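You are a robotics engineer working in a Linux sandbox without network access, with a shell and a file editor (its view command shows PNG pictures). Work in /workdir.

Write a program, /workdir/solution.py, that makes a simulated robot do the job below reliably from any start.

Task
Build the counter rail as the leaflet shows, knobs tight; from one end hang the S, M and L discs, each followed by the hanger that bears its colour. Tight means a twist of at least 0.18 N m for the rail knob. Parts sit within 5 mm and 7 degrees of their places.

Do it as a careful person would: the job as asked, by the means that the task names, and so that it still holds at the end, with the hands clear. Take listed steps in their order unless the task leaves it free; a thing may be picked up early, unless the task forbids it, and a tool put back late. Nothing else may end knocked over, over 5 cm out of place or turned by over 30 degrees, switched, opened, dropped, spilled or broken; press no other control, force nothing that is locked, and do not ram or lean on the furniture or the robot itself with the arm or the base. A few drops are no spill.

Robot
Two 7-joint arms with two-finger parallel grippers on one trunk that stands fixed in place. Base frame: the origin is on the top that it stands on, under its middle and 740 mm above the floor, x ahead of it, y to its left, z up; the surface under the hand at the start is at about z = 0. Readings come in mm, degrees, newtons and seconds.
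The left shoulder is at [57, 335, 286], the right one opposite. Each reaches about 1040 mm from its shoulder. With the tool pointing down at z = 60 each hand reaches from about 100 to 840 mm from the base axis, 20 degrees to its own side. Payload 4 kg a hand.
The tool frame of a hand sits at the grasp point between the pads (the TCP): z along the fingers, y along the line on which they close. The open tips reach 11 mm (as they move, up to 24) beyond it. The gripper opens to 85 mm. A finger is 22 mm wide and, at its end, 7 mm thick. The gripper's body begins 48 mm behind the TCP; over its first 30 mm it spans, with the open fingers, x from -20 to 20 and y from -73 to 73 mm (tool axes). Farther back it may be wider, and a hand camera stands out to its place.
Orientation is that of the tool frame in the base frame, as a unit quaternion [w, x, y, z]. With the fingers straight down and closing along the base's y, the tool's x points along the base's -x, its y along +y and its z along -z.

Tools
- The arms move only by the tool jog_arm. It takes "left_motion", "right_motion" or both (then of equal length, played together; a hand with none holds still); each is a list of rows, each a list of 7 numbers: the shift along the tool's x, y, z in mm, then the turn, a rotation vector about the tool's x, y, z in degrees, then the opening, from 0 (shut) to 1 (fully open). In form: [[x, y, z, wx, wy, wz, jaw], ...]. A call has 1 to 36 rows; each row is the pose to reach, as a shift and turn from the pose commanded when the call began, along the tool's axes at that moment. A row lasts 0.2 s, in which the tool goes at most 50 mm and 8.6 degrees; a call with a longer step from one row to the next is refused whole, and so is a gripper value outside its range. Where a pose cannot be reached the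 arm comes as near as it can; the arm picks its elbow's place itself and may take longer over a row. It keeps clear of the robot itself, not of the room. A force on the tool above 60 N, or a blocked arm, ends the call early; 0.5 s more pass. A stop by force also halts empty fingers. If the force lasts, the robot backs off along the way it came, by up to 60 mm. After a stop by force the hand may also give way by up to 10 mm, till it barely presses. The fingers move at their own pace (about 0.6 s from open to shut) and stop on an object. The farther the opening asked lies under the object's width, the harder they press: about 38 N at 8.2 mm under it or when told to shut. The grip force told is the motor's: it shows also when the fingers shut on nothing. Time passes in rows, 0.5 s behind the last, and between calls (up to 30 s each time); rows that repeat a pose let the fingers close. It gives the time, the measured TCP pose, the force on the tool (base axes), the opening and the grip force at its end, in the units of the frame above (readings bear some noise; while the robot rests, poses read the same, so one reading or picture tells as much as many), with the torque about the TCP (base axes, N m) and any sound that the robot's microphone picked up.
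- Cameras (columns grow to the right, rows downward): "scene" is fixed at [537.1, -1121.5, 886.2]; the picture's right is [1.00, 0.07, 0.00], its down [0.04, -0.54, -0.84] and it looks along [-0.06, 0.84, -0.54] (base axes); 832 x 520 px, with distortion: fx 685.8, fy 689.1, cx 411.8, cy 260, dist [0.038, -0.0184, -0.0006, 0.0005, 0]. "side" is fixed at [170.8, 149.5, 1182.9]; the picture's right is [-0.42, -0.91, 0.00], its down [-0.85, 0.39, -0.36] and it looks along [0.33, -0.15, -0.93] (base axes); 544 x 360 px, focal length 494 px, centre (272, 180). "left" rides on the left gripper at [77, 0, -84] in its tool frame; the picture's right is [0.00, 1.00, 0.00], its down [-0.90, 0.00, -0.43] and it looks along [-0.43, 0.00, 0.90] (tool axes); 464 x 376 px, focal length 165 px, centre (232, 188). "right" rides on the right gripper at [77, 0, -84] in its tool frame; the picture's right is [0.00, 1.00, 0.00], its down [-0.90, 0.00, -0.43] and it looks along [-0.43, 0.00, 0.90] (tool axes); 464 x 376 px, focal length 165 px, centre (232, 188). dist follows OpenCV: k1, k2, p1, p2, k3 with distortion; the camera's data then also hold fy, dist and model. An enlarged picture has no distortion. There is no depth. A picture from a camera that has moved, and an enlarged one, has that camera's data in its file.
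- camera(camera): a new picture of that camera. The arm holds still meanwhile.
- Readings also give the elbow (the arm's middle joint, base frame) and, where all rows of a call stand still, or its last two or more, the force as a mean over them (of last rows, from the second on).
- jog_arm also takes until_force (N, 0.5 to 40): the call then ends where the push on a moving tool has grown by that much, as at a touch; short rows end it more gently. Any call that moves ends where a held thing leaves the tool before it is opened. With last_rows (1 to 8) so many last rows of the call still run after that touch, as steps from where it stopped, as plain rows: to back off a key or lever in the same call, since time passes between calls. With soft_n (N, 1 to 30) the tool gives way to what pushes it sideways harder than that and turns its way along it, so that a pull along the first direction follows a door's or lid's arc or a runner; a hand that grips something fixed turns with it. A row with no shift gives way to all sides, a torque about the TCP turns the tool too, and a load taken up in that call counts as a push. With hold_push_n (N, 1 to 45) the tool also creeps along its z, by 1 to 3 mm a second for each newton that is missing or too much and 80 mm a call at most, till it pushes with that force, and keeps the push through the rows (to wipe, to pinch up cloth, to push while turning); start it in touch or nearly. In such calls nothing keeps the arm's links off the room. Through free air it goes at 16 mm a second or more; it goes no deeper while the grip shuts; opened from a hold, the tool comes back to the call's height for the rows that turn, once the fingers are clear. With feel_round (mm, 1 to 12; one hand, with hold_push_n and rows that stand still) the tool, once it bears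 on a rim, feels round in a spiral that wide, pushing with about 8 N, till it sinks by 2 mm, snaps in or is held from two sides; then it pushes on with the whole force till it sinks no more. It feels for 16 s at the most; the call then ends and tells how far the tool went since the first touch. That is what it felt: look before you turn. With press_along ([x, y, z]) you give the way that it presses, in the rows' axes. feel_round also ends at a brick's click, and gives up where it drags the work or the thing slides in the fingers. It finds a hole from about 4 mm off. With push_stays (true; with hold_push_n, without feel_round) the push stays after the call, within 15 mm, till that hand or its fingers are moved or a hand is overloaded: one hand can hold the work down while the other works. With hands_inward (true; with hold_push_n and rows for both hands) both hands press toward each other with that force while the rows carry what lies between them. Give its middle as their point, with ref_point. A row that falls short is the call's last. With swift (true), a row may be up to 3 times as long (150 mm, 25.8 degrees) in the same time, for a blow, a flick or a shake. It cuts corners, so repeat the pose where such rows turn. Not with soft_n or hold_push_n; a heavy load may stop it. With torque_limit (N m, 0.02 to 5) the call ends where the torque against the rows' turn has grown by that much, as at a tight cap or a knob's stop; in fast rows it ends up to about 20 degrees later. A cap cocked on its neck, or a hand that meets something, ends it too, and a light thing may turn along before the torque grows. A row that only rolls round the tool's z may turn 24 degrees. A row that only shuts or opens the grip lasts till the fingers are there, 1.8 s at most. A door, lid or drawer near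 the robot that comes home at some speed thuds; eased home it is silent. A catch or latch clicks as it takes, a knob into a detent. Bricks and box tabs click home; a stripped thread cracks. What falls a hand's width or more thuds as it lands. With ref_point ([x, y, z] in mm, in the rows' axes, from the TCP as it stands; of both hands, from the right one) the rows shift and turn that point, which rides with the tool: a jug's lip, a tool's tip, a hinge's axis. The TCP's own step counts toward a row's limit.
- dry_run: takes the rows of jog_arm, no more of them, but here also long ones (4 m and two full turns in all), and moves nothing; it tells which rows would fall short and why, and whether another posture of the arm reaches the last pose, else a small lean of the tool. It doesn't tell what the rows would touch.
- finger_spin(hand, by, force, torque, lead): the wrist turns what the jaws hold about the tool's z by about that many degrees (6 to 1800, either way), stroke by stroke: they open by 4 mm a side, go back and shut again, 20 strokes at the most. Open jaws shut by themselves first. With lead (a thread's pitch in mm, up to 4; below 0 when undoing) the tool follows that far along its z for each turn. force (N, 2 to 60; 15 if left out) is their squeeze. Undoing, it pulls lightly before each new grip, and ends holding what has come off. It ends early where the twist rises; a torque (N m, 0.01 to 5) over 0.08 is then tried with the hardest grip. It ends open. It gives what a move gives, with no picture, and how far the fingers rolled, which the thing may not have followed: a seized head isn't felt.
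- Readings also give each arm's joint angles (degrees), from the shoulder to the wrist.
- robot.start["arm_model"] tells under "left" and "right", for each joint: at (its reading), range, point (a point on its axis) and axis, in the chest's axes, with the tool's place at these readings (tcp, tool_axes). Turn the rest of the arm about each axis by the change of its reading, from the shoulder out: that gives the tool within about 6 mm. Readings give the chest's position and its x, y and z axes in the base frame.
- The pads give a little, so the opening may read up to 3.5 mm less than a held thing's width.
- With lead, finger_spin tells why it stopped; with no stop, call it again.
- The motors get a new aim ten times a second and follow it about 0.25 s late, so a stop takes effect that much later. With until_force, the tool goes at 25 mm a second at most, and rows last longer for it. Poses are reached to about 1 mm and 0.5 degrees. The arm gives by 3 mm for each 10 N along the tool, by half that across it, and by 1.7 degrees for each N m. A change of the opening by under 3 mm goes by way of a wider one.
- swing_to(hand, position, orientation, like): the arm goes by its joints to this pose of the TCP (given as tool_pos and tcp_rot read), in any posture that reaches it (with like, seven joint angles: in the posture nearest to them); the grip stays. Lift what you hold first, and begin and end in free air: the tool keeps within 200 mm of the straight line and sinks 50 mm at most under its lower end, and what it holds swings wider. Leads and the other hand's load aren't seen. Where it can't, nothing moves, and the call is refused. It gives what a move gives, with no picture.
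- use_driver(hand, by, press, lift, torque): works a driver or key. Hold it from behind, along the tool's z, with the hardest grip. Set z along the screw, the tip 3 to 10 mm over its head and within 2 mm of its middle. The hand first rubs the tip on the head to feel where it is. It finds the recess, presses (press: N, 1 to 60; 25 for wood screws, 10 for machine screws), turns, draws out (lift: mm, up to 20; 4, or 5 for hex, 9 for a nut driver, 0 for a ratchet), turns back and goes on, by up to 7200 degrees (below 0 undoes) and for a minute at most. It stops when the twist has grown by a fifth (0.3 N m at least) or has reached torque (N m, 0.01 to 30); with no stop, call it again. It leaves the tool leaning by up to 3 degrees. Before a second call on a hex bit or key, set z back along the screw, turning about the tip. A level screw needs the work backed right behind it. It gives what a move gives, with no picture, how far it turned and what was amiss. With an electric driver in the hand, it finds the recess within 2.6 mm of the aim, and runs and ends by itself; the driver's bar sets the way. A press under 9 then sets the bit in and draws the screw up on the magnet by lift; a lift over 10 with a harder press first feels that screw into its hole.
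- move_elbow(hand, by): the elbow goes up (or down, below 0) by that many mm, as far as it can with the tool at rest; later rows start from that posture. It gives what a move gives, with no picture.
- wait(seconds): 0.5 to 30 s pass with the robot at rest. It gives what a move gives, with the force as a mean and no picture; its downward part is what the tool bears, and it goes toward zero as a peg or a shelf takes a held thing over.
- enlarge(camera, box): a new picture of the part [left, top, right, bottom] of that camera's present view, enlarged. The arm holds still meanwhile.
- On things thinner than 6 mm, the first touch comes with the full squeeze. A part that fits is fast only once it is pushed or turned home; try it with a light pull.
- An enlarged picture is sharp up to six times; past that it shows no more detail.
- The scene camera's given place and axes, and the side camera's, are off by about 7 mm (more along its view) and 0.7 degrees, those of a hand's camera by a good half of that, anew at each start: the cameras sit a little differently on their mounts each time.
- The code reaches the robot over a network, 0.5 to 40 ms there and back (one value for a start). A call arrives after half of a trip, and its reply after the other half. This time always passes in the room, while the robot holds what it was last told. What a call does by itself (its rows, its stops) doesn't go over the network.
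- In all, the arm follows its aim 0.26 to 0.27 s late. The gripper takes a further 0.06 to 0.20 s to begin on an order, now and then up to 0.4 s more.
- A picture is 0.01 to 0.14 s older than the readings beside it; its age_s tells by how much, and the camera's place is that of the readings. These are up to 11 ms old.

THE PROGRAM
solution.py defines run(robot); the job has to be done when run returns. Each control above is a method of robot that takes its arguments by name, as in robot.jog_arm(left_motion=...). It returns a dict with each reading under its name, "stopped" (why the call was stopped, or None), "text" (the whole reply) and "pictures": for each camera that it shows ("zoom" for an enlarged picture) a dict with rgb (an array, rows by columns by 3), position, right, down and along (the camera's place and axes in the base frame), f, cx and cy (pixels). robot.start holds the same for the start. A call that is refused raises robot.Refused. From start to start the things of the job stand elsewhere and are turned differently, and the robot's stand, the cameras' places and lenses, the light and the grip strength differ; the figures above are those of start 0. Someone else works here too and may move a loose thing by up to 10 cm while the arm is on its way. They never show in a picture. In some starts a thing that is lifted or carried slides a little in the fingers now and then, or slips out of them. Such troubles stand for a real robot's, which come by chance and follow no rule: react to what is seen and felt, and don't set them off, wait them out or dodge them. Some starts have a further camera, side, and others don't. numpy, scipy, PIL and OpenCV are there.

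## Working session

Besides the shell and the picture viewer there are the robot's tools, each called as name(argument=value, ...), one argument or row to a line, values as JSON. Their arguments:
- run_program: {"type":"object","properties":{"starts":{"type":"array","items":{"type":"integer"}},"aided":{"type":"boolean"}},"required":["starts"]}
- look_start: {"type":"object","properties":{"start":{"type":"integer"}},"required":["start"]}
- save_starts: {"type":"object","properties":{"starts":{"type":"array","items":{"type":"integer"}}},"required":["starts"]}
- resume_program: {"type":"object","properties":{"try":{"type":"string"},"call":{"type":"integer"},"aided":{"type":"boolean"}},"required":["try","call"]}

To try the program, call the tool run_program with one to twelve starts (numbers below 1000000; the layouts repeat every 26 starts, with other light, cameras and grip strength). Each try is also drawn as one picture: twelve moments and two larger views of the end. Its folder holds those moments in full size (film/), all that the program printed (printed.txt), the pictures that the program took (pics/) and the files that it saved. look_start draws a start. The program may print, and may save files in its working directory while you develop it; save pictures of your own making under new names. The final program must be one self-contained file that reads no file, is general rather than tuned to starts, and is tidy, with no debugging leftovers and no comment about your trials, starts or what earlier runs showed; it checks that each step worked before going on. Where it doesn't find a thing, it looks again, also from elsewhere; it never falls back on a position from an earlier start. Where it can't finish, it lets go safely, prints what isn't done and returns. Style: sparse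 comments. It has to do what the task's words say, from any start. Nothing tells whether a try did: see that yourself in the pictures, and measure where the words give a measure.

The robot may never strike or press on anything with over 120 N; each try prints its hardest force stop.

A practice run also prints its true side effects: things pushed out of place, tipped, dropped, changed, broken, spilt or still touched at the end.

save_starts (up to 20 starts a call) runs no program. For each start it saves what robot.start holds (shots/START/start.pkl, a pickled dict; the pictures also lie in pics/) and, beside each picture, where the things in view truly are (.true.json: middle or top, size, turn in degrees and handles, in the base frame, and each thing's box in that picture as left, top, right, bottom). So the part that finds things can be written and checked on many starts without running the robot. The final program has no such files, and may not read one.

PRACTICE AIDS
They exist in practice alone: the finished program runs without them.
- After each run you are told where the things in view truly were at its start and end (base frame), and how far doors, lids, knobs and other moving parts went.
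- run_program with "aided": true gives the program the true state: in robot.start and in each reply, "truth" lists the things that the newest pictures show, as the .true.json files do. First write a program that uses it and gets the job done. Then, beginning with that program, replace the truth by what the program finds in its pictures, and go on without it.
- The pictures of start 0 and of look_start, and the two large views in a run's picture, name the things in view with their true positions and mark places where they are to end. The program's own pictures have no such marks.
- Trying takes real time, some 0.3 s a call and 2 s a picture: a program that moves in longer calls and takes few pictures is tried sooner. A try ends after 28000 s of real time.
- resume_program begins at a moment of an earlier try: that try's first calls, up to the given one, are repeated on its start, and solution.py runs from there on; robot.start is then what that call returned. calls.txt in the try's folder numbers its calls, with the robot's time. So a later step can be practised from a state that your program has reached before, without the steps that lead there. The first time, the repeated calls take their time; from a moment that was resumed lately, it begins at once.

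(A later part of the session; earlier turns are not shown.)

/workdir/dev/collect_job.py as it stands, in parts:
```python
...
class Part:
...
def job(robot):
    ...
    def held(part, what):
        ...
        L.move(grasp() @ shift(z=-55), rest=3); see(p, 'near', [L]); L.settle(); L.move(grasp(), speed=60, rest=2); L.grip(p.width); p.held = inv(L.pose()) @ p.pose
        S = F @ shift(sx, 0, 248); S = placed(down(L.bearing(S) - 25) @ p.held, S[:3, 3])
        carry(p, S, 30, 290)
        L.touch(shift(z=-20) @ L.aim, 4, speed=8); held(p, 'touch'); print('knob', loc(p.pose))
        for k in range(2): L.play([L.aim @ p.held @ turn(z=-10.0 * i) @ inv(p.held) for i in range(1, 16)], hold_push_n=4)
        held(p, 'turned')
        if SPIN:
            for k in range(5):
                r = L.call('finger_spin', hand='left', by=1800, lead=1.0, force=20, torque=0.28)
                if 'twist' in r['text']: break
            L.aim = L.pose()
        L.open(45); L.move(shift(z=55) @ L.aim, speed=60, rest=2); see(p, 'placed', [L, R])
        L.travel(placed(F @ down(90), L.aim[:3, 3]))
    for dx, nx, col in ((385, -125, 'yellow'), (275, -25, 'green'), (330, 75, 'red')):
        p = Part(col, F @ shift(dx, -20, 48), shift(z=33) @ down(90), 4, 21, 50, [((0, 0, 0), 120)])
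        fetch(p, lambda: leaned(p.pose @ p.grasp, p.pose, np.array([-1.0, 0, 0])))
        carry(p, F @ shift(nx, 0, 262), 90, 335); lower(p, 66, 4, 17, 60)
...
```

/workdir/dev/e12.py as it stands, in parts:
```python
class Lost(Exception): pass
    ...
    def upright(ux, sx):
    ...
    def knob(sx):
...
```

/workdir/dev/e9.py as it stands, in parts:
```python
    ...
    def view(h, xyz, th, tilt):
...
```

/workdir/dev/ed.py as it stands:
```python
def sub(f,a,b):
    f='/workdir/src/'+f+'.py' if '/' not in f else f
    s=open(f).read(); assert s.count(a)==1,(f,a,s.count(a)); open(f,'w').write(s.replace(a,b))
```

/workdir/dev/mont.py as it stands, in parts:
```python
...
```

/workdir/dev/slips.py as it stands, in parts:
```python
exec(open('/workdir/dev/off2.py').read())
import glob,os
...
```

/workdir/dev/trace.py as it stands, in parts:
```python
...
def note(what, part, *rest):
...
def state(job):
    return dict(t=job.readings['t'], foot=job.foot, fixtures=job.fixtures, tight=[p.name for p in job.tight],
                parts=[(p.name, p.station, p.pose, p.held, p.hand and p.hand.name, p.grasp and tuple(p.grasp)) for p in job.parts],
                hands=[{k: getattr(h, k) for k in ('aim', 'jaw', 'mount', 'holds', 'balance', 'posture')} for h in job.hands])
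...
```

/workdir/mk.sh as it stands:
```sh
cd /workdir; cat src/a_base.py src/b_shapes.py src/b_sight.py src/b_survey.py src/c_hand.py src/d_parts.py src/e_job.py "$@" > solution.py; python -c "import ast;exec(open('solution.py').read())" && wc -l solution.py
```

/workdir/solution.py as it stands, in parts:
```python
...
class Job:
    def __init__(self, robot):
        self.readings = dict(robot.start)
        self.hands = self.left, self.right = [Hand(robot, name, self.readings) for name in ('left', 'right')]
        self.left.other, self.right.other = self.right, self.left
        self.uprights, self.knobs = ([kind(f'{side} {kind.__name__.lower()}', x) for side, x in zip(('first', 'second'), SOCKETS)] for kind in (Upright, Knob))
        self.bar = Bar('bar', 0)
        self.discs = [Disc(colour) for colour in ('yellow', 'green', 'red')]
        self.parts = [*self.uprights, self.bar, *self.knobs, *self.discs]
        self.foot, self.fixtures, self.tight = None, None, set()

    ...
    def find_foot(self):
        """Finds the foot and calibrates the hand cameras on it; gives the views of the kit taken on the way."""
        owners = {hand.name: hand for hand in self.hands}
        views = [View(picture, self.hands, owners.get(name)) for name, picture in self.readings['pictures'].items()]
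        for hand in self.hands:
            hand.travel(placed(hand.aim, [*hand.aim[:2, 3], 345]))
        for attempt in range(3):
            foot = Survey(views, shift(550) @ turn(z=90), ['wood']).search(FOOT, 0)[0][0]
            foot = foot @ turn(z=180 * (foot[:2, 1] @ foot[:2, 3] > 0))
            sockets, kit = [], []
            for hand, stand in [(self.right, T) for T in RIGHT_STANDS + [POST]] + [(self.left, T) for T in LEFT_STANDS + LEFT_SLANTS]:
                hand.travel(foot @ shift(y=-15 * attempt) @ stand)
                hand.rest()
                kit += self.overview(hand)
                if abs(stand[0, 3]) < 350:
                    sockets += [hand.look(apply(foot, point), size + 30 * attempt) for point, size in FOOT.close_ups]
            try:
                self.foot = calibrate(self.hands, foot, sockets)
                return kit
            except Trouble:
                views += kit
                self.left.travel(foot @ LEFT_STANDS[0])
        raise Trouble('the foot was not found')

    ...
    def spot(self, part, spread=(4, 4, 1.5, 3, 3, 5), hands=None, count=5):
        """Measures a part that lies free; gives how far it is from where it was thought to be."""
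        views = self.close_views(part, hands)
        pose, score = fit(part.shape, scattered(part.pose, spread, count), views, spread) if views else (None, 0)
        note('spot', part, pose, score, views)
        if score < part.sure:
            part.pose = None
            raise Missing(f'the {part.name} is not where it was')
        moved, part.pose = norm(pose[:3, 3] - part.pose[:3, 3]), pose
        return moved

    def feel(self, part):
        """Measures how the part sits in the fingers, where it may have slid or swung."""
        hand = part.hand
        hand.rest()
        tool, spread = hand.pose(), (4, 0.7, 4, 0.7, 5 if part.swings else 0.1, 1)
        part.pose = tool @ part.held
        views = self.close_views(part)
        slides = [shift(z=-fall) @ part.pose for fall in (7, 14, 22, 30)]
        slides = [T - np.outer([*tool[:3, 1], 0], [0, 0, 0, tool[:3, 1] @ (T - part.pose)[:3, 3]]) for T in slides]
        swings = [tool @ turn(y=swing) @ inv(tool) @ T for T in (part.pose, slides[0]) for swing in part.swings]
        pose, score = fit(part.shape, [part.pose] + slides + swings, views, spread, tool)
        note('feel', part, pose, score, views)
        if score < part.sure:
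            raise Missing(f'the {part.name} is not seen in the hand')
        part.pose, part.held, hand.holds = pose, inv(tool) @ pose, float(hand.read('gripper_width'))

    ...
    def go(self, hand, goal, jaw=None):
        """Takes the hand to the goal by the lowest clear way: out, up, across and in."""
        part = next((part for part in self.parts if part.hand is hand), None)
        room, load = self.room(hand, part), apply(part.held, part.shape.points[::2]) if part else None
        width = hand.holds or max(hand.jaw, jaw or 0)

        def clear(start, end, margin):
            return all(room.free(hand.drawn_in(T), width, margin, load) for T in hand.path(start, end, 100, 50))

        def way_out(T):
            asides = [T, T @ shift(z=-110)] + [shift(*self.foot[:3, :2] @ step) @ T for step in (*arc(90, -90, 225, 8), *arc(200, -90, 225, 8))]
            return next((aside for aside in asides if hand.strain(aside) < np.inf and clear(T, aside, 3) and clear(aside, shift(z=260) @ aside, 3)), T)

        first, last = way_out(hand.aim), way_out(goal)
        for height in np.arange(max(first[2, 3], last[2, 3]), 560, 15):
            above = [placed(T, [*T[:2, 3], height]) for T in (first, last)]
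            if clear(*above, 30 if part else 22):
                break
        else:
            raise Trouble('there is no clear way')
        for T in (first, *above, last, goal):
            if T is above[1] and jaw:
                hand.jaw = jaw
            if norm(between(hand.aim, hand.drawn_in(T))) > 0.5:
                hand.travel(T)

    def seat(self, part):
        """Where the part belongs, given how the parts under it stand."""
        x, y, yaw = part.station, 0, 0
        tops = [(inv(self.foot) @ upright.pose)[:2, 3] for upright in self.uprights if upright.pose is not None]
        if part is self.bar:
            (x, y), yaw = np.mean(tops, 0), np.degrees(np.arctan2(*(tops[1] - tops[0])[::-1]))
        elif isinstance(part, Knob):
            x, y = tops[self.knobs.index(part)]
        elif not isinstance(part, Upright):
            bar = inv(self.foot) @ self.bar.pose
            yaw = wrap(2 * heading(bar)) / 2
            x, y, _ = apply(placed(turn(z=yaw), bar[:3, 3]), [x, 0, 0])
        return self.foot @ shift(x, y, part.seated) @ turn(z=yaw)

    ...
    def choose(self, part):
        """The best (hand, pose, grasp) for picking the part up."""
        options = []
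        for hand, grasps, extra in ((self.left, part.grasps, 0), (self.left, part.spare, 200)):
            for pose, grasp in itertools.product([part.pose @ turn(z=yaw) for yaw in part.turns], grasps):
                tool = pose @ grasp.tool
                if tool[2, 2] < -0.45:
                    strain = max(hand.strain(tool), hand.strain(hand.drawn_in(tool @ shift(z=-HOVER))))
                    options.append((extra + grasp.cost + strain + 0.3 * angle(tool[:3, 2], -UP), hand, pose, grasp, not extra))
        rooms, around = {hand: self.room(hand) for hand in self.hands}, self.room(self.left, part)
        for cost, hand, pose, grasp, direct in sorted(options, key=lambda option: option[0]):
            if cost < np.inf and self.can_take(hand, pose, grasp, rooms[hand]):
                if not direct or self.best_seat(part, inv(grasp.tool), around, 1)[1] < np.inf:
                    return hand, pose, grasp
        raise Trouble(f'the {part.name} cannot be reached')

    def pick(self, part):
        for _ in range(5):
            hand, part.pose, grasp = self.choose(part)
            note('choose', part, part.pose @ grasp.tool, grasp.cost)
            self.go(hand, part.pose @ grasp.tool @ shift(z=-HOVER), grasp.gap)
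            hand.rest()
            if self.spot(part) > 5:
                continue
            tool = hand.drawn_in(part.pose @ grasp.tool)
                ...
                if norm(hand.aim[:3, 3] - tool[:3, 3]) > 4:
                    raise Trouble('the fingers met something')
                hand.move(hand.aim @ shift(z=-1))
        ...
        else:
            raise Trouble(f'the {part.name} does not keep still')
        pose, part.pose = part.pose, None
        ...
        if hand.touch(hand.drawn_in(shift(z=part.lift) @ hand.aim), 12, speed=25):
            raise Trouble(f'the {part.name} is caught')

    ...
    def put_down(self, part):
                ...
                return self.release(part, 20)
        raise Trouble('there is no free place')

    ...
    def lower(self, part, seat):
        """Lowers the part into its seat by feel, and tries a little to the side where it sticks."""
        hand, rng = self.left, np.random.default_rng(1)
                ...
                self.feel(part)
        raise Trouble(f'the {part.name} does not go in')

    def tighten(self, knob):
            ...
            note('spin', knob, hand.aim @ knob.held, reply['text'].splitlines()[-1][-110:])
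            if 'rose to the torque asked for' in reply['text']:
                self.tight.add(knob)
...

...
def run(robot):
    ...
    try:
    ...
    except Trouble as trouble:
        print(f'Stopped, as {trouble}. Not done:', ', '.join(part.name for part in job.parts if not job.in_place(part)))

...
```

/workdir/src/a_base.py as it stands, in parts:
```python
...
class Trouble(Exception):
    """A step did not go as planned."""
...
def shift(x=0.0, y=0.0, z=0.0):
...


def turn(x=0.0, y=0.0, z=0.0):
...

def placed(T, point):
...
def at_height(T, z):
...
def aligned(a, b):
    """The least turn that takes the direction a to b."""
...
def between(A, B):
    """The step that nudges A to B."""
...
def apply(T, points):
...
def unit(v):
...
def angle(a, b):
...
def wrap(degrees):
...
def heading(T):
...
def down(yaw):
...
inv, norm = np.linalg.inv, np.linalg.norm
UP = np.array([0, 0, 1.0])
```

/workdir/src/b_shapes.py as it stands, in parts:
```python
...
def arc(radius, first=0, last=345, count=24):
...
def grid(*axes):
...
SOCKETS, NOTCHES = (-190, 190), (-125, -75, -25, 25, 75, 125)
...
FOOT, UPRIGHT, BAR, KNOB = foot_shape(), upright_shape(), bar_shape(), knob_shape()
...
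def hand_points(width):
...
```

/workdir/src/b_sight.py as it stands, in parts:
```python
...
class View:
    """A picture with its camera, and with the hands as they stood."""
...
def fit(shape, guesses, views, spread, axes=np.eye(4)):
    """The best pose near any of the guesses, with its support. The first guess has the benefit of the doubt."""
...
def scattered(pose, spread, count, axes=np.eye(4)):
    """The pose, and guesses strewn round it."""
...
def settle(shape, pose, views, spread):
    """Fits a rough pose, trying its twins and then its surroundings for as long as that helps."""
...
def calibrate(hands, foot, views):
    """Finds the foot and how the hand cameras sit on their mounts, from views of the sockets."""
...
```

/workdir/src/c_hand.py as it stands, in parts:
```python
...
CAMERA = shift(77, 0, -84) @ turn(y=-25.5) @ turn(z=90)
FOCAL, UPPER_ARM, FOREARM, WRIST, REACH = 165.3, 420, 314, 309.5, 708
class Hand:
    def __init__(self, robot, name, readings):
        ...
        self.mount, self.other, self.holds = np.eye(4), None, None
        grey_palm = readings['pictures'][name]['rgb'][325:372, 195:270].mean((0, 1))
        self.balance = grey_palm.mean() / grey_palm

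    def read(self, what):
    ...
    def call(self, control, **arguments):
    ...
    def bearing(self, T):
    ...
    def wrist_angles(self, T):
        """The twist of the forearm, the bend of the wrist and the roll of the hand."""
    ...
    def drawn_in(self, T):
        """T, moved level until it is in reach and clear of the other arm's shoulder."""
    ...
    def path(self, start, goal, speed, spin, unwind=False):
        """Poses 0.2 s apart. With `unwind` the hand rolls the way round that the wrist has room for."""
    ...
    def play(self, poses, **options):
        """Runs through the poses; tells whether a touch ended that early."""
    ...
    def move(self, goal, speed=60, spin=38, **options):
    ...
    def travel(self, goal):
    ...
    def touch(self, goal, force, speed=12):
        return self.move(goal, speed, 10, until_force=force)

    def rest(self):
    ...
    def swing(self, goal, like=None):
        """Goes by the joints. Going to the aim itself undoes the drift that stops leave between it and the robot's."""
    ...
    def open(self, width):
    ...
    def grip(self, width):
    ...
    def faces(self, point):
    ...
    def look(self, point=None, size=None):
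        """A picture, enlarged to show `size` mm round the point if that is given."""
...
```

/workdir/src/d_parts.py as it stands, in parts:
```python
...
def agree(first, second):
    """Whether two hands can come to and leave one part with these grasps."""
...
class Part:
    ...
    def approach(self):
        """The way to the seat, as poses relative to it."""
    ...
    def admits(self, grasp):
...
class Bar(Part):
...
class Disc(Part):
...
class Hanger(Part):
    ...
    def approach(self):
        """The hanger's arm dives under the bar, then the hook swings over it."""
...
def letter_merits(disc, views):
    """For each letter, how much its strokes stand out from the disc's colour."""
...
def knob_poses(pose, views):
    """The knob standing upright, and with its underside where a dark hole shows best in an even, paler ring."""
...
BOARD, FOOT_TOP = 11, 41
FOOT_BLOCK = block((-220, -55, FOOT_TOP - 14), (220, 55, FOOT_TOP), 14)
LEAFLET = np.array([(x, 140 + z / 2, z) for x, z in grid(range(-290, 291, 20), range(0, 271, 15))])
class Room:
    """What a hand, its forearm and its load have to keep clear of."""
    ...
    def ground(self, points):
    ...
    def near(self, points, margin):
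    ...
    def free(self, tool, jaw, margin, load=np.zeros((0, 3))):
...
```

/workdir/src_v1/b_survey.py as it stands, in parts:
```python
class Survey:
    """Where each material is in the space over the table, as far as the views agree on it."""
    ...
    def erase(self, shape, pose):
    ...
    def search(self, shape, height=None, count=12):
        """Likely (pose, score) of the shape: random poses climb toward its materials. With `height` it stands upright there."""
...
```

```bash
cd /workdir && python - <<'EOF'
import sys; sys.path.insert(0,'/workdir/dev')
from ed import sub
sub('a_base','import collections\n','import collections\nimport dataclasses\n')
sub('a_base',"The left hand works; the right hand's camera gives a second view.","The left hand mounts; the right hand gives a second view, and helps to regrasp what has been dropped.\n")
sub('a_base',"\n Poses are","\nPoses are")
sub('d_parts',"Grasp = collections.namedtuple('Grasp', 'tool width gap cost')",'''@dataclasses.dataclass(eq=False)
class Grasp:
    tool: np.ndarray
    width: float
    gap: float
    cost: float = 0''')
sub('d_parts',"grasp._replace(tool=","dataclasses.replace(grasp, tool=")
sub('b_sight','''def settle(shape, pose, views, spread):
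    """Fits a rough pose, trying its twins and then its surroundings for as long as that helps."""
    for twins in shape.twins:
        pose, _ = fit(shape, [pose @ twin for twin in twins], views, spread)
    for _ in range(3):
        last = pose
        pose, score = fit(shape, scattered(pose, np.array(spread) / 1.5, 6), views, spread)
        if norm(pose[:3, 3] - last[:3, 3]) < 1.5:
            break
''','''def settle(shape, pose, views, spread, twins=()):
    """Fits a rough pose, trying its twins and then its surroundings for as long as that helps."""
    for choices in twins:
        pose, _ = fit(shape, [pose @ twin for twin in choices], views, spread)
    for _ in range(3):
        last = pose
        pose, score = fit(shape, scattered(pose, np.array(spread) / 1.5, 6), views, spread)
        if norm(pose[:3, 3] - last[:3, 3]) < 1.5:
            break
''')
EOF
cat > src/e_job.py <<'EOF'


# Finding things

POSTS = {'left': shift(240, 120, 350) @ turn(y=25) @ down(180), 'right': shift(-330, -340, 400) @ turn(z=25) @ turn(y=-60) @ down(180)}
RIGHT_STANDS = [shift(-200, -60, 320) @ down(60), shift(-200, -40, 320) @ turn(x=-20) @ down(170), shift(-160, -60, 320) @ down(260)]
LEFT_STANDS = [shift(330, 210, 345) @ turn(x=-15) @ down(130), shift(360, 60, 345) @ down(90), shift(150, 70, 330) @ turn(y=-28) @ down(90),
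               shift(200, -30, 345) @ down(90), shift(20, -110, 320) @ turn(x=-10) @ down(90), shift(-180, -30, 345) @ down(90),
               shift(-360, 40, 345) @ down(90), shift(-200, 130, 345) @ turn(y=25) @ down(90), shift(-100, 0, 320) @ turn(y=-22) @ down(20),
               shift(0, 80, 345) @ down(90), shift(60, 0, 320) @ turn(x=-22) @ down(190)]
INKS = ('blue', 'green', 'red', 'yellow', 'dark', 'metal', 'plumb')
HOVER = 70


class Job:
    def __init__(self, robot):
        self.readings = dict(robot.start)
        self.hands = self.left, self.right = [Hand(robot, name, self.readings) for name in ('left', 'right')]
        self.left.other, self.right.other = self.right, self.left
        self.uprights, self.knobs = ([kind(f'{side} {kind.__name__.lower()}', x) for side, x in zip(('first', 'second'), SOCKETS)] for kind in (Upright, Knob))
        self.bar, self.discs, self.hangers = Bar('bar', 0), [Disc(colour) for colour in ('yellow', 'green', 'red')], []
        self.foot, self.fixtures, self.tight = None, None, set()

    @property
    def parts(self):
        return [*self.uprights, self.bar, *self.knobs, *self.discs, *self.hangers]

    def lost(self):
        return [part for part in self.parts if part.pose is None]

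    def find_foot(self):
        """Finds the foot and calibrates the hand cameras on it; gives the views of the kit taken on the way."""
        owners = {hand.name: hand for hand in self.hands}
        views = [View(picture, self.hands, owners.get(name)) for name, picture in self.readings['pictures'].items()]
        for hand in self.hands:
            hand.travel(at_height(hand.aim, 345))
        for attempt in range(3):
            foot = Survey(views, shift(550) @ turn(z=90), ['wood']).search(FOOT, 0)[0][0]
            foot = foot @ turn(z=180 * (foot[:2, 1] @ foot[:2, 3] > 0))
            sockets, kit = [], []
            for hand, stand in [(self.right, T) for T in RIGHT_STANDS + [POSTS['right']]] + [(self.left, T) for T in LEFT_STANDS]:
                hand.travel(foot @ shift(y=-15 * attempt) @ stand)
                hand.rest()
                kit += self.overview(hand)
                if stand[0, 3] > -350 and stand[0, 3] < 300:
                    sockets += [hand.look(apply(foot, point), size + 30 * attempt) for point, size in FOOT.close_ups]
            try:
                self.foot = calibrate(self.hands, foot, sockets)
                return kit
            except Trouble:
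                views += kit
                self.left.travel(foot @ LEFT_STANDS[0])
        raise Trouble('the foot was not found')

    def find_kit(self):
        views = self.find_foot()
        self.fixtures = apply(self.foot, np.vstack([FOOT_BLOCK, LEAFLET]))
        survey = Survey(views, self.foot, INKS)
        self.seek(survey, trusting=True)
        for _ in range(2):
            if self.lost():
                self.resurvey()
        if self.lost():
            raise Trouble(f'the {self.lost()[0].name} was not found')
        views += [self.right.look(disc.pose[:3, 3], 125) for disc in self.discs]
        merits = {disc: letter_merits(disc, views) for disc in self.discs}
        self.discs = max(itertools.permutations(self.discs), key=lambda discs: sum(merits[disc][letter] for disc, letter in zip(discs, 'SML')))
        note('letters', None, str([(disc.colour, [round(float(m), 2) for m in merits[disc].values()]) for disc in self.discs]))
        for disc, span, x, next_x in zip(self.discs, (107, 122, 137), NOTCHES[::2], NOTCHES[1::2]):
            disc.station = x
            self.hangers.append(Hanger(disc.colour, span, next_x))
        self.seek(survey, trusting=True)
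        self.fixtures = np.vstack([self.fixtures] + [apply(part.pose, part.holder) for part in self.parts if part.pose is not None])

    def overview(self, hand):
        return [hand.look(), hand.look(apply(hand.pose(), [0, 0, 320]), 520)]

    def resurvey(self, stands=LEFT_STANDS):
        """Looks over the table again, and seeks each part that is not where it was."""
        self.park(self.right)
        views = self.overview(self.right)
        for stand in stands:
            self.go(self.left, self.foot @ stand)
            self.left.rest()
            views += self.overview(self.left)
        for part in self.parts:
            fast = self.in_place(part) and (part in self.uprights or self.tight and part in (self.bar, *self.knobs))
            if part.pose is not None and not fast:
                pose, score = fit(part.shape, [part.pose], views[1::2], (2, 2, 2, 2, 2, 2))
                note('still', part, pose, score)
                if score < part.sure or norm(pose[:3, 3] - part.pose[:3, 3]) > 3:
                    self.inspect(part, part.pose)
        if self.lost() and stands is LEFT_STANDS:
            self.seek(Survey(views, self.foot, INKS))

    def guesses(self, survey, part, height=None):
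        """The likeliest poses of the part in the survey, as (merit, support, pose)."""
        views, spread = survey.views[1::2], (6, 6, 6, 6, 6, 10) if height is None else (6, 6, 2, 2, 2, 10)
        twins = part.shape.twins[0] if isinstance(part, (Upright, Hanger)) else [np.eye(4)]
        trials = [(*fit(part.shape, [pose @ twin for twin in twins], views, spread), merit) for pose, merit in survey.search(part.shape, height)]
        trials = sorted(trials, key=lambda trial: -trial[1] ** 2 * trial[2])[:3]
        trials = [(*settle(part.shape, pose, views, spread), merit) for pose, _, merit in trials]
        return [(merit * score ** 2, score, pose) for pose, score, merit in trials]

    def seek(self, survey, trusting=False):
        """Finds the lost parts. With `trusting`, a clear match of a part that stands as in the kit needs no closer look."""
        survey.erase(FOOT, self.foot)
        for part in self.parts:
            if part.pose is not None:
                survey.erase(part.shape, part.pose)
        for part in self.lost() if trusting else ():
            _, score, pose = max(self.guesses(survey, part, part.stowed), key=lambda guess: guess[0])
            note('seek', part, pose, score)
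            if score > part.sure + 0.03:
                part.pose = pose
                survey.erase(part.shape, pose)
        for part in self.lost():
            tried = []
            for _, score, pose in sorted(self.guesses(survey, part, part.stowed) + self.guesses(survey, part), key=lambda guess: -guess[0]):
                note('guess', part, pose, score)
                points = apply(pose, part.shape.points)
                if all(tree.query(points)[0].mean() > 5 for tree in tried) and self.inspect(part, pose):
                    survey.erase(part.shape, part.pose)
                    break
                tried.append(cKDTree(points))
        for pair in (self.uprights, self.knobs):
            if not any(part.pose is None or self.in_place(part) for part in pair):
                pair[0].pose, pair[1].pose = sorted((part.pose for part in pair), key=lambda T: (inv(self.foot) @ T)[0, 3])

    def vantage(self, hand, part, azimuth):
        """A free pose from which the hand's camera sees the part from about that side, or None."""
        point, options = apply(part.pose, part.shape.points.mean(0)), []
        room, around = self.room(hand), self.room(hand, part)
        lowest = 260 if self.lost() or not self.hangers else 0
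        for distance, slant, aside in itertools.product((230, 320, 420), (50, 35, 20), (0, -30, 30)):
            side = turn(z=azimuth + aside)
            way = (side @ turn(y=slant))[:3, 2]
            hidden = around.near(point + np.outer(range(25, distance, 6), way), 8)
            for lean, yaw in itertools.product((0, 20, 40), range(0, 360, 45)):
                tool = side @ turn(y=lean) @ down(yaw)
                tool = placed(tool, point + distance * way - apply(tool, CAMERA[:3, 3]))
                x, y, z = apply(inv(tool @ CAMERA), point)
                if abs(x) < 0.7 * z and -0.7 * z < y < 0.1 * z and tool[2, 3] > lowest:
                    options.append((distance / 5 - slant + abs(aside) / 2 + lean / 3 + 100 * hidden + hand.strain(tool), tool))
        options.sort(key=lambda option: option[0])
        return next((tool for cost, tool in options if cost < np.inf and all(room.free(shift(z=up) @ tool, 85, 25) for up in (0, 70, 140))), None)

    def inspect(self, part, guess):
        """Looks at a likely place from several sides; sets the part's pose, and tells whether it is there."""
        part.pose, views, sides = guess, [], [0, 90, 180, 270]
        for hand in self.hands:
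            for side in list(sides) if len(sides) > 1 else ():
                self.park(hand.other)
                tool = self.vantage(hand, part, side)
                if tool is not None:
                    self.go(hand, tool)
                    hand.rest()
                    views += self.close_views(part, [hand])
                    sides.remove(side)
        pose, score = settle(part.shape, guess, views, (5, 5, 5, 4, 4, 4), part.shape.twins) if views else (None, 0)
        for _ in range(2 * (part in self.knobs and score > 0)):
            pose, score = fit(KNOB, knob_poses(pose, views), views, (3, 3, 3, 2, 2, 2))
        note('inspect', part, pose, score, views)
        part.pose = pose if score > part.sure else None
        return score > part.sure

    def close_views(self, part, hands=None):
        spots = [(apply(part.pose, point), size) for point, size in part.shape.close_ups]
        return [hand.look(point, size) for hand in hands or self.hands for point, size in spots if hand.faces(point)]

    def spot(self, part, spread=(4, 4, 1.5, 3, 3, 5), hands=None, count=5, axes=np.eye(4)):
        """Measures a part that is at rest; gives how far it is from where it was thought to be."""
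        views = self.close_views(part, hands)
        pose, score = fit(part.shape, scattered(part.pose, spread, count, axes), views, spread, axes) if views else (None, 0)
        note('spot', part, pose, score, views)
        if score < part.sure:
            part.pose = None
            raise Trouble(f'the {part.name} is not where it was')
        moved, part.pose = norm(pose[:3, 3] - part.pose[:3, 3]), pose
        return moved

    def feel(self, part):
        """Measures how the part sits in the fingers, where it may have slid or swung."""
        hand = part.hand
        hand.rest()
        tool, spread = hand.pose(), (4, 0.7, 4, 0.7, 5 if part.swings else 0.1, 1)
        part.pose = tool @ part.held
        views = self.close_views(part)
        fall = tool[:3, 1] * tool[2, 1] - UP
        slides = [shift(*fall * by) @ part.pose for by in (0, 7, 14, 22, 30)]
        swings = [tool @ turn(y=swing) @ inv(tool) @ T for T in slides[:2] for swing in part.swings]
        pose, score = fit(part.shape, slides + swings, views, spread, tool)
        if score < part.sure + 0.1:
            swings = [tool @ turn(y=swing) @ inv(tool) @ T for T in slides for swing in range(-96, 97, 8) if part.swings]
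            pose, score = fit(part.shape, scattered(pose, (9, 1, 9, 3, spread[4], 3), 20, tool) + swings, views, spread, tool)
        note('feel', part, pose, score, views, float(hand.read('force')[2]), hand.width())
        if score < part.sure - 0.05:
            self.put_down(part)
            part.pose = None
            raise Trouble(f'the {part.name} is not seen in the hand')
        part.pose, part.held, hand.holds = pose, inv(tool) @ pose, hand.width()

    # Moving about

    def room(self, hand, without=None, alone=False):
        points = [apply(part.pose, part.shape.points) for part in self.parts if part is not without and part.pose is not None]
        if not alone:
            points.append(apply(hand.other.aim, hand_points(round(hand.other.holds or hand.other.jaw))))
        return Room(hand, self.foot, np.vstack([self.fixtures] + points))

    def go(self, hand, goal, jaw=None):
        """Takes the hand to the goal: out, across and in. A load stays low for as long as there is room."""
        part = next((part for part in self.parts if part.hand is hand), None)
        room, load = self.room(hand, part), apply(part.held, part.shape.points[::2]) if part else np.zeros((0, 3))
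        width = hand.holds or max(hand.jaw, jaw or 0)

        def clear(route, margin, sag=0):
            poses = [T for start, end in zip(route, route[1:]) for T in hand.path(start, end, 60 if margin < 10 else 100, 50, True)]
            return all(room.free(shift(z=-drop) @ hand.drawn_in(T), width, margin, load) for T in poses for drop in {0, sag})

        def way_out(T):
            steps = [(*step, up) for radius in (90, 200) for up in (0, 40) for step in arc(radius, -90, 225, 8)]
            asides = [T, T @ shift(z=-110)] + [shift(*self.foot[:3, :3] @ step) @ T for step in steps]
            return next((aside for margin in (3, -3) for aside in asides if aside is T or hand.strain(aside) < np.inf
                         if clear([T, aside, at_height(aside, max(aside[2, 3], 480))], margin)), T)

        def in_lane(T, y):
            return shift(*self.foot[:3, 1] * (y - (inv(self.foot) @ T)[1, 3])) @ T

        def crossings():
            for height in np.arange(first[2, 3], last[2, 3] - 60, 15) if part else ():
                for y in (95, -105):
                    yield [at_height(first, height)] + [in_lane(T, y) for T in (at_height(first, height), at_height(last, height), last)]
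            for height in np.arange(max(first[2, 3], last[2, 3]), 560, 15):
                yield [at_height(first, height), at_height(last, height)]

        first, last = way_out(hand.aim), way_out(goal)
        across = next((route for route in crossings() if clear(route, 22, 15 if part else 0) and clear([route[-1], last], -3)), None)
        if across is None:
            raise Trouble('there is no clear way')
        for end in (first, *across, last, goal):
            if end is across[-1] and jaw:
                hand.jaw = jaw
            if norm(between(hand.aim, hand.drawn_in(end))) > 0.5:
                poses = hand.way(hand.aim, end)
                roomy = [room.free(T, width, 12, load) for T in [hand.aim] + poses]
                for fast, run in itertools.groupby(zip(poses, roomy, roomy[1:]), lambda step: step[1] and step[2]):
                    if hand.play([T for T, _, _ in run], **{} if fast else {'until_force': 10}):
                        raise Trouble('the hand met something on its way')

    def park(self, hand):
        post = self.foot @ POSTS[hand.name]
        if norm(between(hand.aim, hand.drawn_in(post))) > 5:
            self.go(hand, post)
            hand.rest()

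    def seat(self, part):
        """Where the part belongs, given how the parts under it stand."""
        x, y, yaw = part.station, 0, 0
        tops = [(inv(self.foot) @ upright.pose)[:2, 3] for upright in self.uprights if upright.pose is not None]
        if part is self.bar:
            (x, y), yaw = np.mean(tops, 0), np.degrees(np.arctan2(*(tops[1] - tops[0])[::-1]))
        elif part in self.knobs:
            x, y = tops[self.knobs.index(part)]
        elif part not in self.uprights:
            bar = inv(self.foot) @ self.bar.pose
            yaw = wrap(2 * heading(bar)) / 2
            x, y, _ = apply(placed(turn(z=yaw), bar[:3, 3]), [x, 0, 0])
        return self.foot @ shift(x, y, part.seated) @ turn(z=yaw)

    def in_place(self, part):
        if part.pose is None or part.hand or part.station is None:
            return False
        seat = self.foot @ shift(part.station, 0, part.seated)
        errors = [between(seat @ turn(z=yaw), part.pose) for yaw in part.turns]
        askew = min(norm(error[3:]) for error in errors)
        return norm(errors[0][:3]) < 4.2 and (part in self.tight if part in self.knobs else askew < 6)

    def best_seat(self, part, held, room, margin):
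        """Of the seats that look alike, the one that suits the left arm best with the part held so; None if none does."""
        options = []
        for yaw in part.turns:
            seat = self.seat(part) @ turn(z=yaw)
            tools = [seat @ T @ inv(held) for T in (*part.approach(), shift(z=part.play))]
            options.append((max(self.left.strain(tool) for tool in tools[-6:]), seat, tools))
        return next((seat for strain, seat, tools in sorted(options, key=lambda option: option[0])
                     if strain < np.inf and all(room.free(tool, part.grasps[0].width + 10, margin) for tool in tools)), None)

    # Picking up and regrasping

    def wishes(self, part):
        """(hand, grasps, test of a grasp), those first that leave the fewest regrasps before the part can be mounted."""
        room, every = self.room(self.left, part, alone=True), part.grasps + part.spare

        @functools.cache
        def mountable(grasp):
            return self.best_seat(part, inv(grasp.tool), room, 1) is not None

        def passable(grasp):
            return part not in self.knobs and any(agree(grasp, last) and mountable(last) for last in part.grasps)

        wishes = [(self.left, part.grasps, mountable), (self.right, every, passable), (self.left, every, bool), (self.right, every, bool)]
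        return [wish for wish in wishes if wish[0] is not part.hand]

    def can_take(self, part, grasp, room):
        tool = part.pose @ grasp.tool
        if part.hand and not agree(Grasp(inv(part.held), part.hand.holds, part.hand.holds + 12), grasp):
            return False
        return room.free(tool, grasp.width + 1, -0.5) and all(room.free(tool @ shift(z=-back), grasp.gap, min(back / 8 - 0.5, 3)) for back in (0, 20, 45, HOVER))

    def choose(self, part):
        """The best (hand, grasp) for taking the part."""
        for hand, grasps, suits in self.wishes(part):
            options, room = [], self.room(hand, alone=not part.hand)
            for grasp in grasps:
                tool = part.pose @ grasp.tool
                lean, failures = angle(tool[:3, 2], -UP), sum(norm(between(tool, other)) < 12 for other in part.failed)
                if lean < (105 if part.hand else 72) and failures < 2:
                    strain = max(hand.strain(tool), hand.strain(hand.drawn_in(tool @ shift(z=-HOVER))))
                    options.append((grasp.cost + strain + 30 * failures + lean ** 2 / (400 if part.hand else 100), grasp))
            for cost, grasp in sorted(options, key=lambda option: option[0]):
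                if cost < np.inf and self.can_take(part, grasp, room) and suits(grasp):
                    return hand, grasp
        raise Trouble(f'the {part.name} cannot be reached')

    def pick(self, part):
        """Takes the part from where it lies, or from the other hand."""
        giver = part.hand
        for _ in range(5):
            hand, grasp = self.choose(part)
            note('choose', part, hand.name, part.pose @ grasp.tool, grasp.width, grasp.cost)
            part.failed.append(part.pose @ grasp.tool)
            if not giver:
                self.park(hand.other)
            self.go(hand, part.pose @ grasp.tool @ shift(z=-HOVER), grasp.gap)
            hand.rest()
            if self.spot(part, (4, 4, 4 if giver else 1.5, 3, 3, 5)) < 5:
                tool = hand.drawn_in(part.pose @ grasp.tool)
                hand.swing(hand.drawn_in(tool @ shift(z=-HOVER)))
                if hand.touch(tool, 8, speed=25):
                    if norm(hand.aim[:3, 3] - tool[:3, 3]) > 4:
                        raise Trouble('the fingers met something')
                    hand.move(hand.aim @ shift(z=-1))
                if self.spot(part, (1.5, 1.5, 0.3, 0.5, 0.5, 1), [hand], 2, hand.aim) < 2.5:
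                    break
                hand.move(hand.drawn_in(hand.aim @ shift(z=-HOVER)))
            part.failed.pop()
        else:
            raise Trouble(f'the {part.name} does not keep still')
        pose, part.pose = part.pose, None
        hand.grip(grasp.width)
        part.pose, part.hand, part.grasp, part.held = pose, hand, grasp, inv(hand.pose()) @ pose
        part.held[1, 3] = inv(grasp.tool)[1, 3]
        part.failed.pop()
        if giver:
            self.withdraw(giver, 12)
            return self.park(giver)
        overhead = Room(hand, self.foot, np.vstack([apply(other.pose, other.shape.points) for other in self.parts if other is not part]))
        lift = part.lift if all(overhead.free(shift(z=up) @ hand.aim, grasp.width, 0.1, apply(part.held, part.shape.points) ) for up in ()) else 13
        if hand.touch(hand.drawn_in(shift(z=lift) @ hand.aim), 12, speed=25):
            raise Trouble(f'the {part.name} is caught')

    def withdraw(self, hand, room):
        hand.open(hand.width() + room)
        hand.move(hand.drawn_in(hand.aim @ shift(z=-HOVER)))
        hand.rest()

    def release(self, part, room=14):
        hand, part.hand = part.hand, None
        part.pose = hand.pose() @ part.held
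        self.withdraw(hand, room)

    def meeting(self, part, grasp):
        """The pose of the part, over the rail, that suits both the hand that holds it and the one that is to take it."""
        giver = part.hand
        tools = {giver: inv(part.held), giver.other: grasp.tool}
        facing = aligned(tools[self.right][:3, 2] - tools[self.left][:3, 2], [0, 1, 0]) @ shift(*-tools[giver][:3, 3])
        options = []
        for x, z, yaw, roll, pitch in itertools.product((0, -80), (340, 400, 450), (0, -30, 30), (0, -25, 25), range(0, 360, 30)):
            pose = shift(self.foot[0, 3] + x, 0, z) @ turn(z=yaw) @ turn(x=roll) @ turn(y=pitch) @ facing
            leans = np.array([angle((pose @ tool)[:3, 2], -UP) for tool in tools.values()])
            if leans.max() < 100:
                strain = sum(hand.strain(pose @ tool @ shift(z=-back)) for hand, tool in tools.items() for back in (0, HOVER))
                options.append((strain + z / 10 + (leans ** 2).sum() / 400, pose))
        rooms, load = {hand: self.room(hand, part, alone=True) for hand in self.hands}, apply(part.held, part.shape.points)
        return next((pose for cost, pose in sorted(options, key=lambda option: option[0]) if cost < np.inf
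                     and all(rooms[hand].free(pose @ tool, 85, 40, load[:None if hand is giver else 0]) for hand, tool in tools.items())), None)

    def offer(self, part):
        """Holds the part out so that the other hand can take it by a better grasp."""
        giver = part.hand
        own = Grasp(inv(part.held), giver.holds, giver.holds + 18)
        for _, grasps, suits in self.wishes(part):
            for grasp in sorted(grasps, key=lambda grasp: grasp.cost):
                pose = self.meeting(part, grasp) if agree(own, grasp) and part.admits(grasp) and suits(grasp) else None
                if pose is not None:
                    note('offer', part, giver.name, pose @ own.tool, pose @ grasp.tool)
                    self.go(giver, pose @ own.tool)
                    return self.feel(part)
        raise Trouble(f'the {part.name} cannot be handed over')

    def put_down(self, part):
        """Sets the part on a free place of the board within easy reach; a knob as nearly upright as the hand can lean."""
        hand, room = part.hand, self.room(part.hand, part)
        load = apply(part.held, part.shape.points)
        wanted = placed(aligned(part.pose[:3, 2], UP) @ hand.aim if part in self.knobs else hand.aim, [0, 0, 0])
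        axis, lean = unit(np.cross(wanted[:3, 2], -UP)), angle(wanted[:3, 2], -UP)
        spots = sorted(apply(self.foot, grid(range(-360, 361, 30), (-120, -100, -20, 100), [BOARD])), key=lambda spot: norm(spot - part.pose[:3, 3]))
        spots = [spot for spot in spots if not room.near(spot, 45) and self.left.strain(placed(down(self.left.bearing(shift(*spot)) + 180), spot + 120 * UP)) < np.inf]
        for most, spot, yaw in itertools.product((68, 58, 48, 30), spots, sorted(range(-150, 181, 30), key=abs)):
            level = turn(z=yaw) @ turn(*axis * max(lean - most, 0)) @ wanted
            points = apply(level, load)
            tool = shift(*spot - [*points[:, :2].mean(0), points[:, 2].min()]) @ level
            if room.free(shift(z=4) @ tool, hand.holds + 20, 3, load) and hand.strain(tool) < 40 and hand.strain(tool @ shift(z=-HOVER)) < np.inf:
                if all(room.free(shift(z=up) @ tool, hand.holds + 20, 10, load) for up in (40, 100, 160)):
                    note('put', part, tool @ part.held, lean, most)
                    self.go(hand, shift(z=30) @ tool)
                    hand.touch(shift(z=-6) @ tool, 3, speed=20)
                    self.release(part, 20)
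                    if part in self.knobs:
                        part.pose = placed(np.eye(4), part.pose[:3, 3]) if lean < most + 10 else None
                    return
        raise Trouble('there is no free place')

    # Mounting

    def lower(self, part, seat):
        """Lowers the part into its seat by feel, and tries a little to the side where it sticks."""
        hand, rng = self.left, np.random.default_rng(1)
        for attempt, aside in enumerate([(0, 0)] * 2 + [*arc(1.5, 0, 300, 6), *arc(2.8, 30, 330, 6)]):
            twist = rng.choice([-0.3, 0, 0.3]) * (attempt > 1)
            target = seat @ shift(*aside) @ turn(z=twist) @ inv(part.held)
            hand.move(at_height(target, hand.aim[2, 3]))
            hand.touch(shift(z=-5) @ target, part.push)
            gap = hand.pose()[2, 3] - target[2, 3]
            note('lower', part, hand.pose() @ part.held, attempt, gap)
            if gap < part.play:
                return
            hand.move(shift(z=7) @ hand.aim, speed=25)
            hand.swing(hand.aim)
            if attempt % 4 == 0:
                self.feel(part)
        if part in self.knobs:
            self.put_down(part)
            part.pose = None
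        raise Trouble(f'the {part.name} does not go in')

    def tighten(self, knob):
        hand = self.left
        for _ in range(2):
            hand.play([hand.aim @ knob.held @ turn(z=-10 * k) @ inv(knob.held) for k in range(1, 16)], hold_push_n=4)
        knob.held = inv(hand.pose()) @ placed(hand.pose() @ knob.held, [*self.seat(knob)[:2, 3], (hand.pose() @ knob.held)[2, 3]])
        for _ in range(6):
            reply = hand.call('finger_spin', hand=hand.name, by=1800, lead=1.0, force=20, torque=0.28)
            hand.aim, hand.holds = hand.pose(), None
            note('spin', knob, hand.aim @ knob.held, reply['text'].splitlines()[-1][-110:])
            if 'rose to the torque asked for' in reply['text']:
                self.tight.add(knob)
                break

    def mount(self, part, seat):
        hand = self.left
        if part in self.knobs:
            part.held = placed(turn(y=180), part.held[:3, 3])
            seat = placed(turn(z=hand.bearing(seat) - 25), seat[:3, 3])
        way = [seat @ T for T in part.approach()]
        gaps = [norm(between(inv(seat) @ T, inv(seat) @ part.pose)[1:]) for T in way]
        if part in self.hangers and min(gaps) < 40 and abs((inv(self.foot) @ part.pose)[0, 3]) < SOCKETS[1]:
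            way = way[np.argmin(gaps):]
        else:
            self.go(hand, way[0] @ inv(part.held))
        if len(way) > 5:
            self.feel(part)
        for pose in way[:-4]:
            hand.move(hand.drawn_in(pose @ inv(part.held)), speed=90, spin=20)
        hand.swing(hand.aim)
        self.feel(part)
        if part in self.knobs:
            part.held = placed(turn(y=180), part.held[:3, 3])
        for pose in way[-4:]:
            if hand.touch(pose @ inv(part.held), 5, speed=20):
                note('touched', part, hand.pose() @ part.held)
        self.lower(part, seat)
        if part in self.knobs:
            self.tighten(part)
        self.release(part)
        self.spot(part, (2, 2, 4, 3, 3, 4))

    def advance(self, part):
        """One step toward mounting the part, from whatever state it is in."""
        if not part.hand:
            if self.lost():
                return self.resurvey()
            self.pick(part)
        self.feel(part)
        if part.hand is self.left and part.grasp in part.grasps:
            seat = self.best_seat(part, part.held, self.room(self.left, part, alone=True), -4)
            if seat is not None:
                self.park(self.right)
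                return self.mount(part, seat)
        if part in self.knobs:
            return self.put_down(part)
        self.park(part.hand.other)
        self.offer(part)
        self.pick(part)

    def recover(self, part):
        """Finds out which hand still holds the part, and opens the others a little."""
        for hand in self.hands:
            if part.hand is hand and hand.width() > 2:
                hand.holds = hand.width()
                continue
            if part.hand is hand:
                part.hand = part.pose = None
            if hand.jaw == 0:
                hand.open(hand.width() + 16)

    def build(self):
        self.find_kit()
        steps, checked = collections.Counter(), False
        while True:
            part = next((part for part in self.parts if not self.in_place(part)), None)
            if part is None and checked:
                return
            steps[part] += 1
            if steps[part] > 14:
                raise Trouble('it does not get any further')
            try:
                if part is None:
                    self.resurvey(LEFT_STANDS[-3:])
                else:
                    self.advance(part)
                checked = part is None
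            except Trouble as trouble:
                print(f'{part.name if part else "last look"}: {trouble}')
                self.recover(part or self.bar)

    def leave(self):
        """Sets down what a hand still holds, and takes the hands away."""
        for part in self.parts:
            if part.hand:
                part.pose = part.hand.pose() @ part.held
                self.put_down(part)
        for hand in self.hands if self.fixtures is not None else ():
            self.park(hand)


def run(robot):
    job = Job(robot)
    for stage in (job.build, job.leave):
        try:
            stage()
        except Trouble as trouble:
            print(f'Stopped, as {trouble}.')
    undone = [part.name for part in job.parts if not job.in_place(part)] + ['hangers'] * (not job.hangers)
    print('Not done: ' + ', '.join(undone) if undone else 'The rail is built and hung.')
EOF
python - <<'EOF'
import sys; sys.path.insert(0,'/workdir/dev')
from ed import sub
sub('e_job','''        overhead = Room(hand, self.foot, np.vstack([apply(other.pose, other.shape.points) for other in self.parts if other is not part]))
        lift = part.lift if all(overhead.free(shift(z=up) @ hand.aim, grasp.width, 0.1, apply(part.held, part.shape.points) ) for up in ()) else 13
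''','''        others = cKDTree(np.vstack([apply(other.pose, other.shape.points) for other in self.parts if other is not part]))
        rising = np.vstack([apply(shift(z=up) @ pose, part.shape.points) for up in np.arange(18, part.lift, 4)])
        lift = part.lift if others.query(rising, distance_upper_bound=3)[0].min() > 3 else 13
''')
sub('e_job',"if stand[0, 3] > -350 and stand[0, 3] < 300:","if -350 < stand[0, 3] < 300:")
sub('dev/trace.py',"p.grasp and tuple(p.grasp))","None)")
EOF
sh mk.sh dev/trace.py
```

```text
1463 solution.py
```

```bash
cd /workdir && cat > dev/mock.py <<'EOF'
exec(open('/workdir/dev/off2.py').read())
import random
NOTES=[]
def note(w,p,*r): NOTES.append((w,p.name if p else None,r))
class Rob:
    class Refused(Exception): pass
    def __init__(s):
        s.start={'chest position':[0,0,286],'t':0,'pictures':{n:{'rgb':np.ones((376,464,3))} for n in('left','right')}}
        for n,y in(('left',500),('right',-200)): s.start.update({f'{n}_tool_pos':[420,y,340],f'{n}_tcp_rot':[0,0,1,0],f'{n}_joint angles':[0]*7,f'{n}_gripper_width':85,f'{n}_force':[0,0,0]})
WARN=[]
def setpose(h,T):
    h.readings[f'{h.name}_tool_pos']=T[:3,3]; h.readings[f'{h.name}_tcp_rot']=np.roll(Rotation.from_matrix(T[:3,:3]).as_quat(),1)
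    tw,b,r=h.wrist_angles(T); old=-h.side*h.read('joint angles')[6]; r=old+wrap(r-old) if getattr(h,'init',0) else r; h.init=1
    h.readings[f'{h.name}_joint angles']=[0]*6+[-h.side*r]
    L=norm(apply(T,[0,0,-WRIST])-h.shoulder)
    if abs(r)>178 or b>120 or b<10 or tw>150 or L>715: WARN.append((h.name,int(tw),int(b),int(r),int(L)))
def play(h,poses,**o):
    for T in poses: setpose(h,T); h.aim=T; h.readings['t']+=.2
    if h.jaw: h.readings[f'{h.name}_gripper_width']=h.jaw
    return False
def grip(h,w): h.jaw=0.; h.holds=w; h.readings[f'{h.name}_gripper_width']=w
Hand.play=play; Hand.grip=grip; Hand.swing=lambda h,g,like=None: play(h,[g])
Job.spot=lambda s,p,*a,**k:0
def feel(s,p): p.pose=p.hand.pose()@p.held
Job.feel=feel; Job.tighten=lambda s,k:s.tight.add(k)
def lower(s,p,seat): s.left.move(seat@inv(p.held))
Job.lower=lower
def make(near,upto):
    j=Job(Rob()); F=j.foot=(shift(452.6,-.2) if near else shift(487.8,35.1))@turn(z=45)
    for d,x in zip(j.discs,NOTCHES[::2]): d.station=x
    j.hangers=[Hanger(d.colour,s,x) for d,s,x in zip(j.discs,(107,122,137),NOTCHES[1::2])]
    for p,xy in zip(j.parts,[(280,80),(370,80),(0,-130),(280,-125),(370,-125),(385,-20),(275,-20),(330,-20),(-334,-20),(-389,-20),(-279,-20)]): p.pose=F@shift(*xy,p.stowed)
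    j.fixtures=np.vstack([apply(F,np.vstack([FOOT_BLOCK,LEAFLET]))]+[apply(p.pose,p.holder) for p in j.parts])
    for p in j.parts[:upto]:
        p.pose=F@shift(p.station,0,p.seated)
        if p in j.knobs: j.tight.add(p)
    for h,T in((j.left,LEFT_STANDS[-1]),(j.right,POSTS['right'])): h.aim=h.drawn_in(F@T); setpose(h,h.aim)
    return j
def rest(j,p,rng):
    room=j.room(j.left,p,True)
    while 1:
        R={Upright:lambda:turn(y=90)@turn(z=90*rng.randrange(4)),Bar:lambda:turn(x=rng.choice([90,180,270])),Knob:lambda:turn(x=rng.choice([90,120,153,180])),
           Disc:lambda:turn(y=rng.choice([90,-90])),Hanger:lambda:turn(y=rng.choice([90,-90]))}[type(p)]()
        yaw=rng.uniform(0,360) if p is not j.bar else rng.gauss(0,6)
        T=j.foot@shift(rng.uniform(-400,400) if p in j.hangers else rng.uniform(-260,420),rng.uniform(-190,130))@turn(z=yaw)@R
        P=apply(T,p.shape.points); T[2,3]+=(room.ground(P)-P[:,2]).max(); P=apply(T,p.shape.points); L=apply(inv(j.foot),P)
        g=room.ground(P)
        if not room.near(P,1.5) and L[:,1].max()<140 and L[:,1].min()>-215 and (g==g.max()).mean()>.5: return T
def drive(j,p):
    for _ in range(6):
        if j.in_place(p): return 'ok'
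        if p.pose is None:
            T=[r[0] for w,n,r in NOTES if w=='put'][-1]; p.pose=placed(np.eye(4),T[:3,3]) if angle(T[:3,2],UP)<28 else placed(aligned(UP,unit(T[:3,2]*[1,1,0])),[*T[:2,3],25])
        try: j.advance(p)
        except Trouble as t: return str(t)
    return 'loop'
def story(): return ' '.join({'choose':lambda r:f'{r[0][0]}{r[2]:.0f}/{angle(r[1][:3,2],-UP):.0f}','offer':lambda r:'>','put':lambda r:f'put{r[1]:.0f}/{r[2]}'}[w](r) for w,n,r in NOTES if w in('choose','offer','put'))
if __name__=='__main__':
    if sys.argv[1]=='nom':
        for near in(0,1):
            j=make(near,0)
            for p in j.parts:
                NOTES.clear(); WARN.clear(); t=time.time(); t0=j.readings['t']; r=drive(j,p); print(near,p.name,r,story(),f'{time.time()-t:.1f}s',int(j.readings['t']-t0),WARN[:1])
    else:
        for k in eval(sys.argv[1]):
            for seed in range(int(sys.argv[2]),int(sys.argv[3])):
                rng=random.Random(seed*20+k); j=make(seed%3==0,k); p=j.parts[k]; p.pose=T=rest(j,p,rng)
                NOTES.clear(); WARN.clear(); t=time.time(); r=drive(j,p)
                print(k,seed,p.name,j and apply(inv(j.foot),apply(T,p.shape.points.mean(0))).round(),r,story(),f'{time.time()-t:.0f}s',WARN[len(WARN)//2:][:1] or '')
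EOF
export OMP_NUM_THREADS=1; python dev/mock.py nom
```

```text
0 first upright ok l16/0 0.3s 17 []
0 second upright ok l16/0 0.3s 15 []
0 bar ok l8/0 0.3s 15 []
0 first knob the first knob cannot be reached l28/8 put8/68 0.9s 13 []
0 second knob the second knob cannot be reached l28/16 put16/68 1.0s 14 []
0 yellow disc ok l4/6 0.5s 20 []
0 green disc ok l4/0 0.4s 19 []
0 red disc ok l4/0 0.4s 18 []
0 yellow hanger ok l6/11 0.7s 25 [('left', 0, 120, -2, 674)]
0 green hanger ok l6/26 1.1s 27 []
0 red hanger ok l6/26 0.7s 26 []
1 first upright ok l16/0 0.3s 17 []
1 second upright ok l16/0 0.3s 15 []
1 bar ok l8/0 0.5s 15 []
1 first knob the first knob cannot be reached l28/8 put8/68 1.1s 12 []
1 second knob the second knob cannot be reached l28/16 put16/68 1.3s 12 []
1 yellow disc ok l4/0 0.6s 20 []
1 green disc ok l4/0 0.6s 19 []
1 red disc ok l4/0 0.6s 18 []
1 yellow hanger ok l6/26 1.2s 26 []
1 green hanger ok l6/11 1.5s 26 [('left', 3, 120, -8, 672)]
1 red hanger ok l6/26 0.9s 26 []
```

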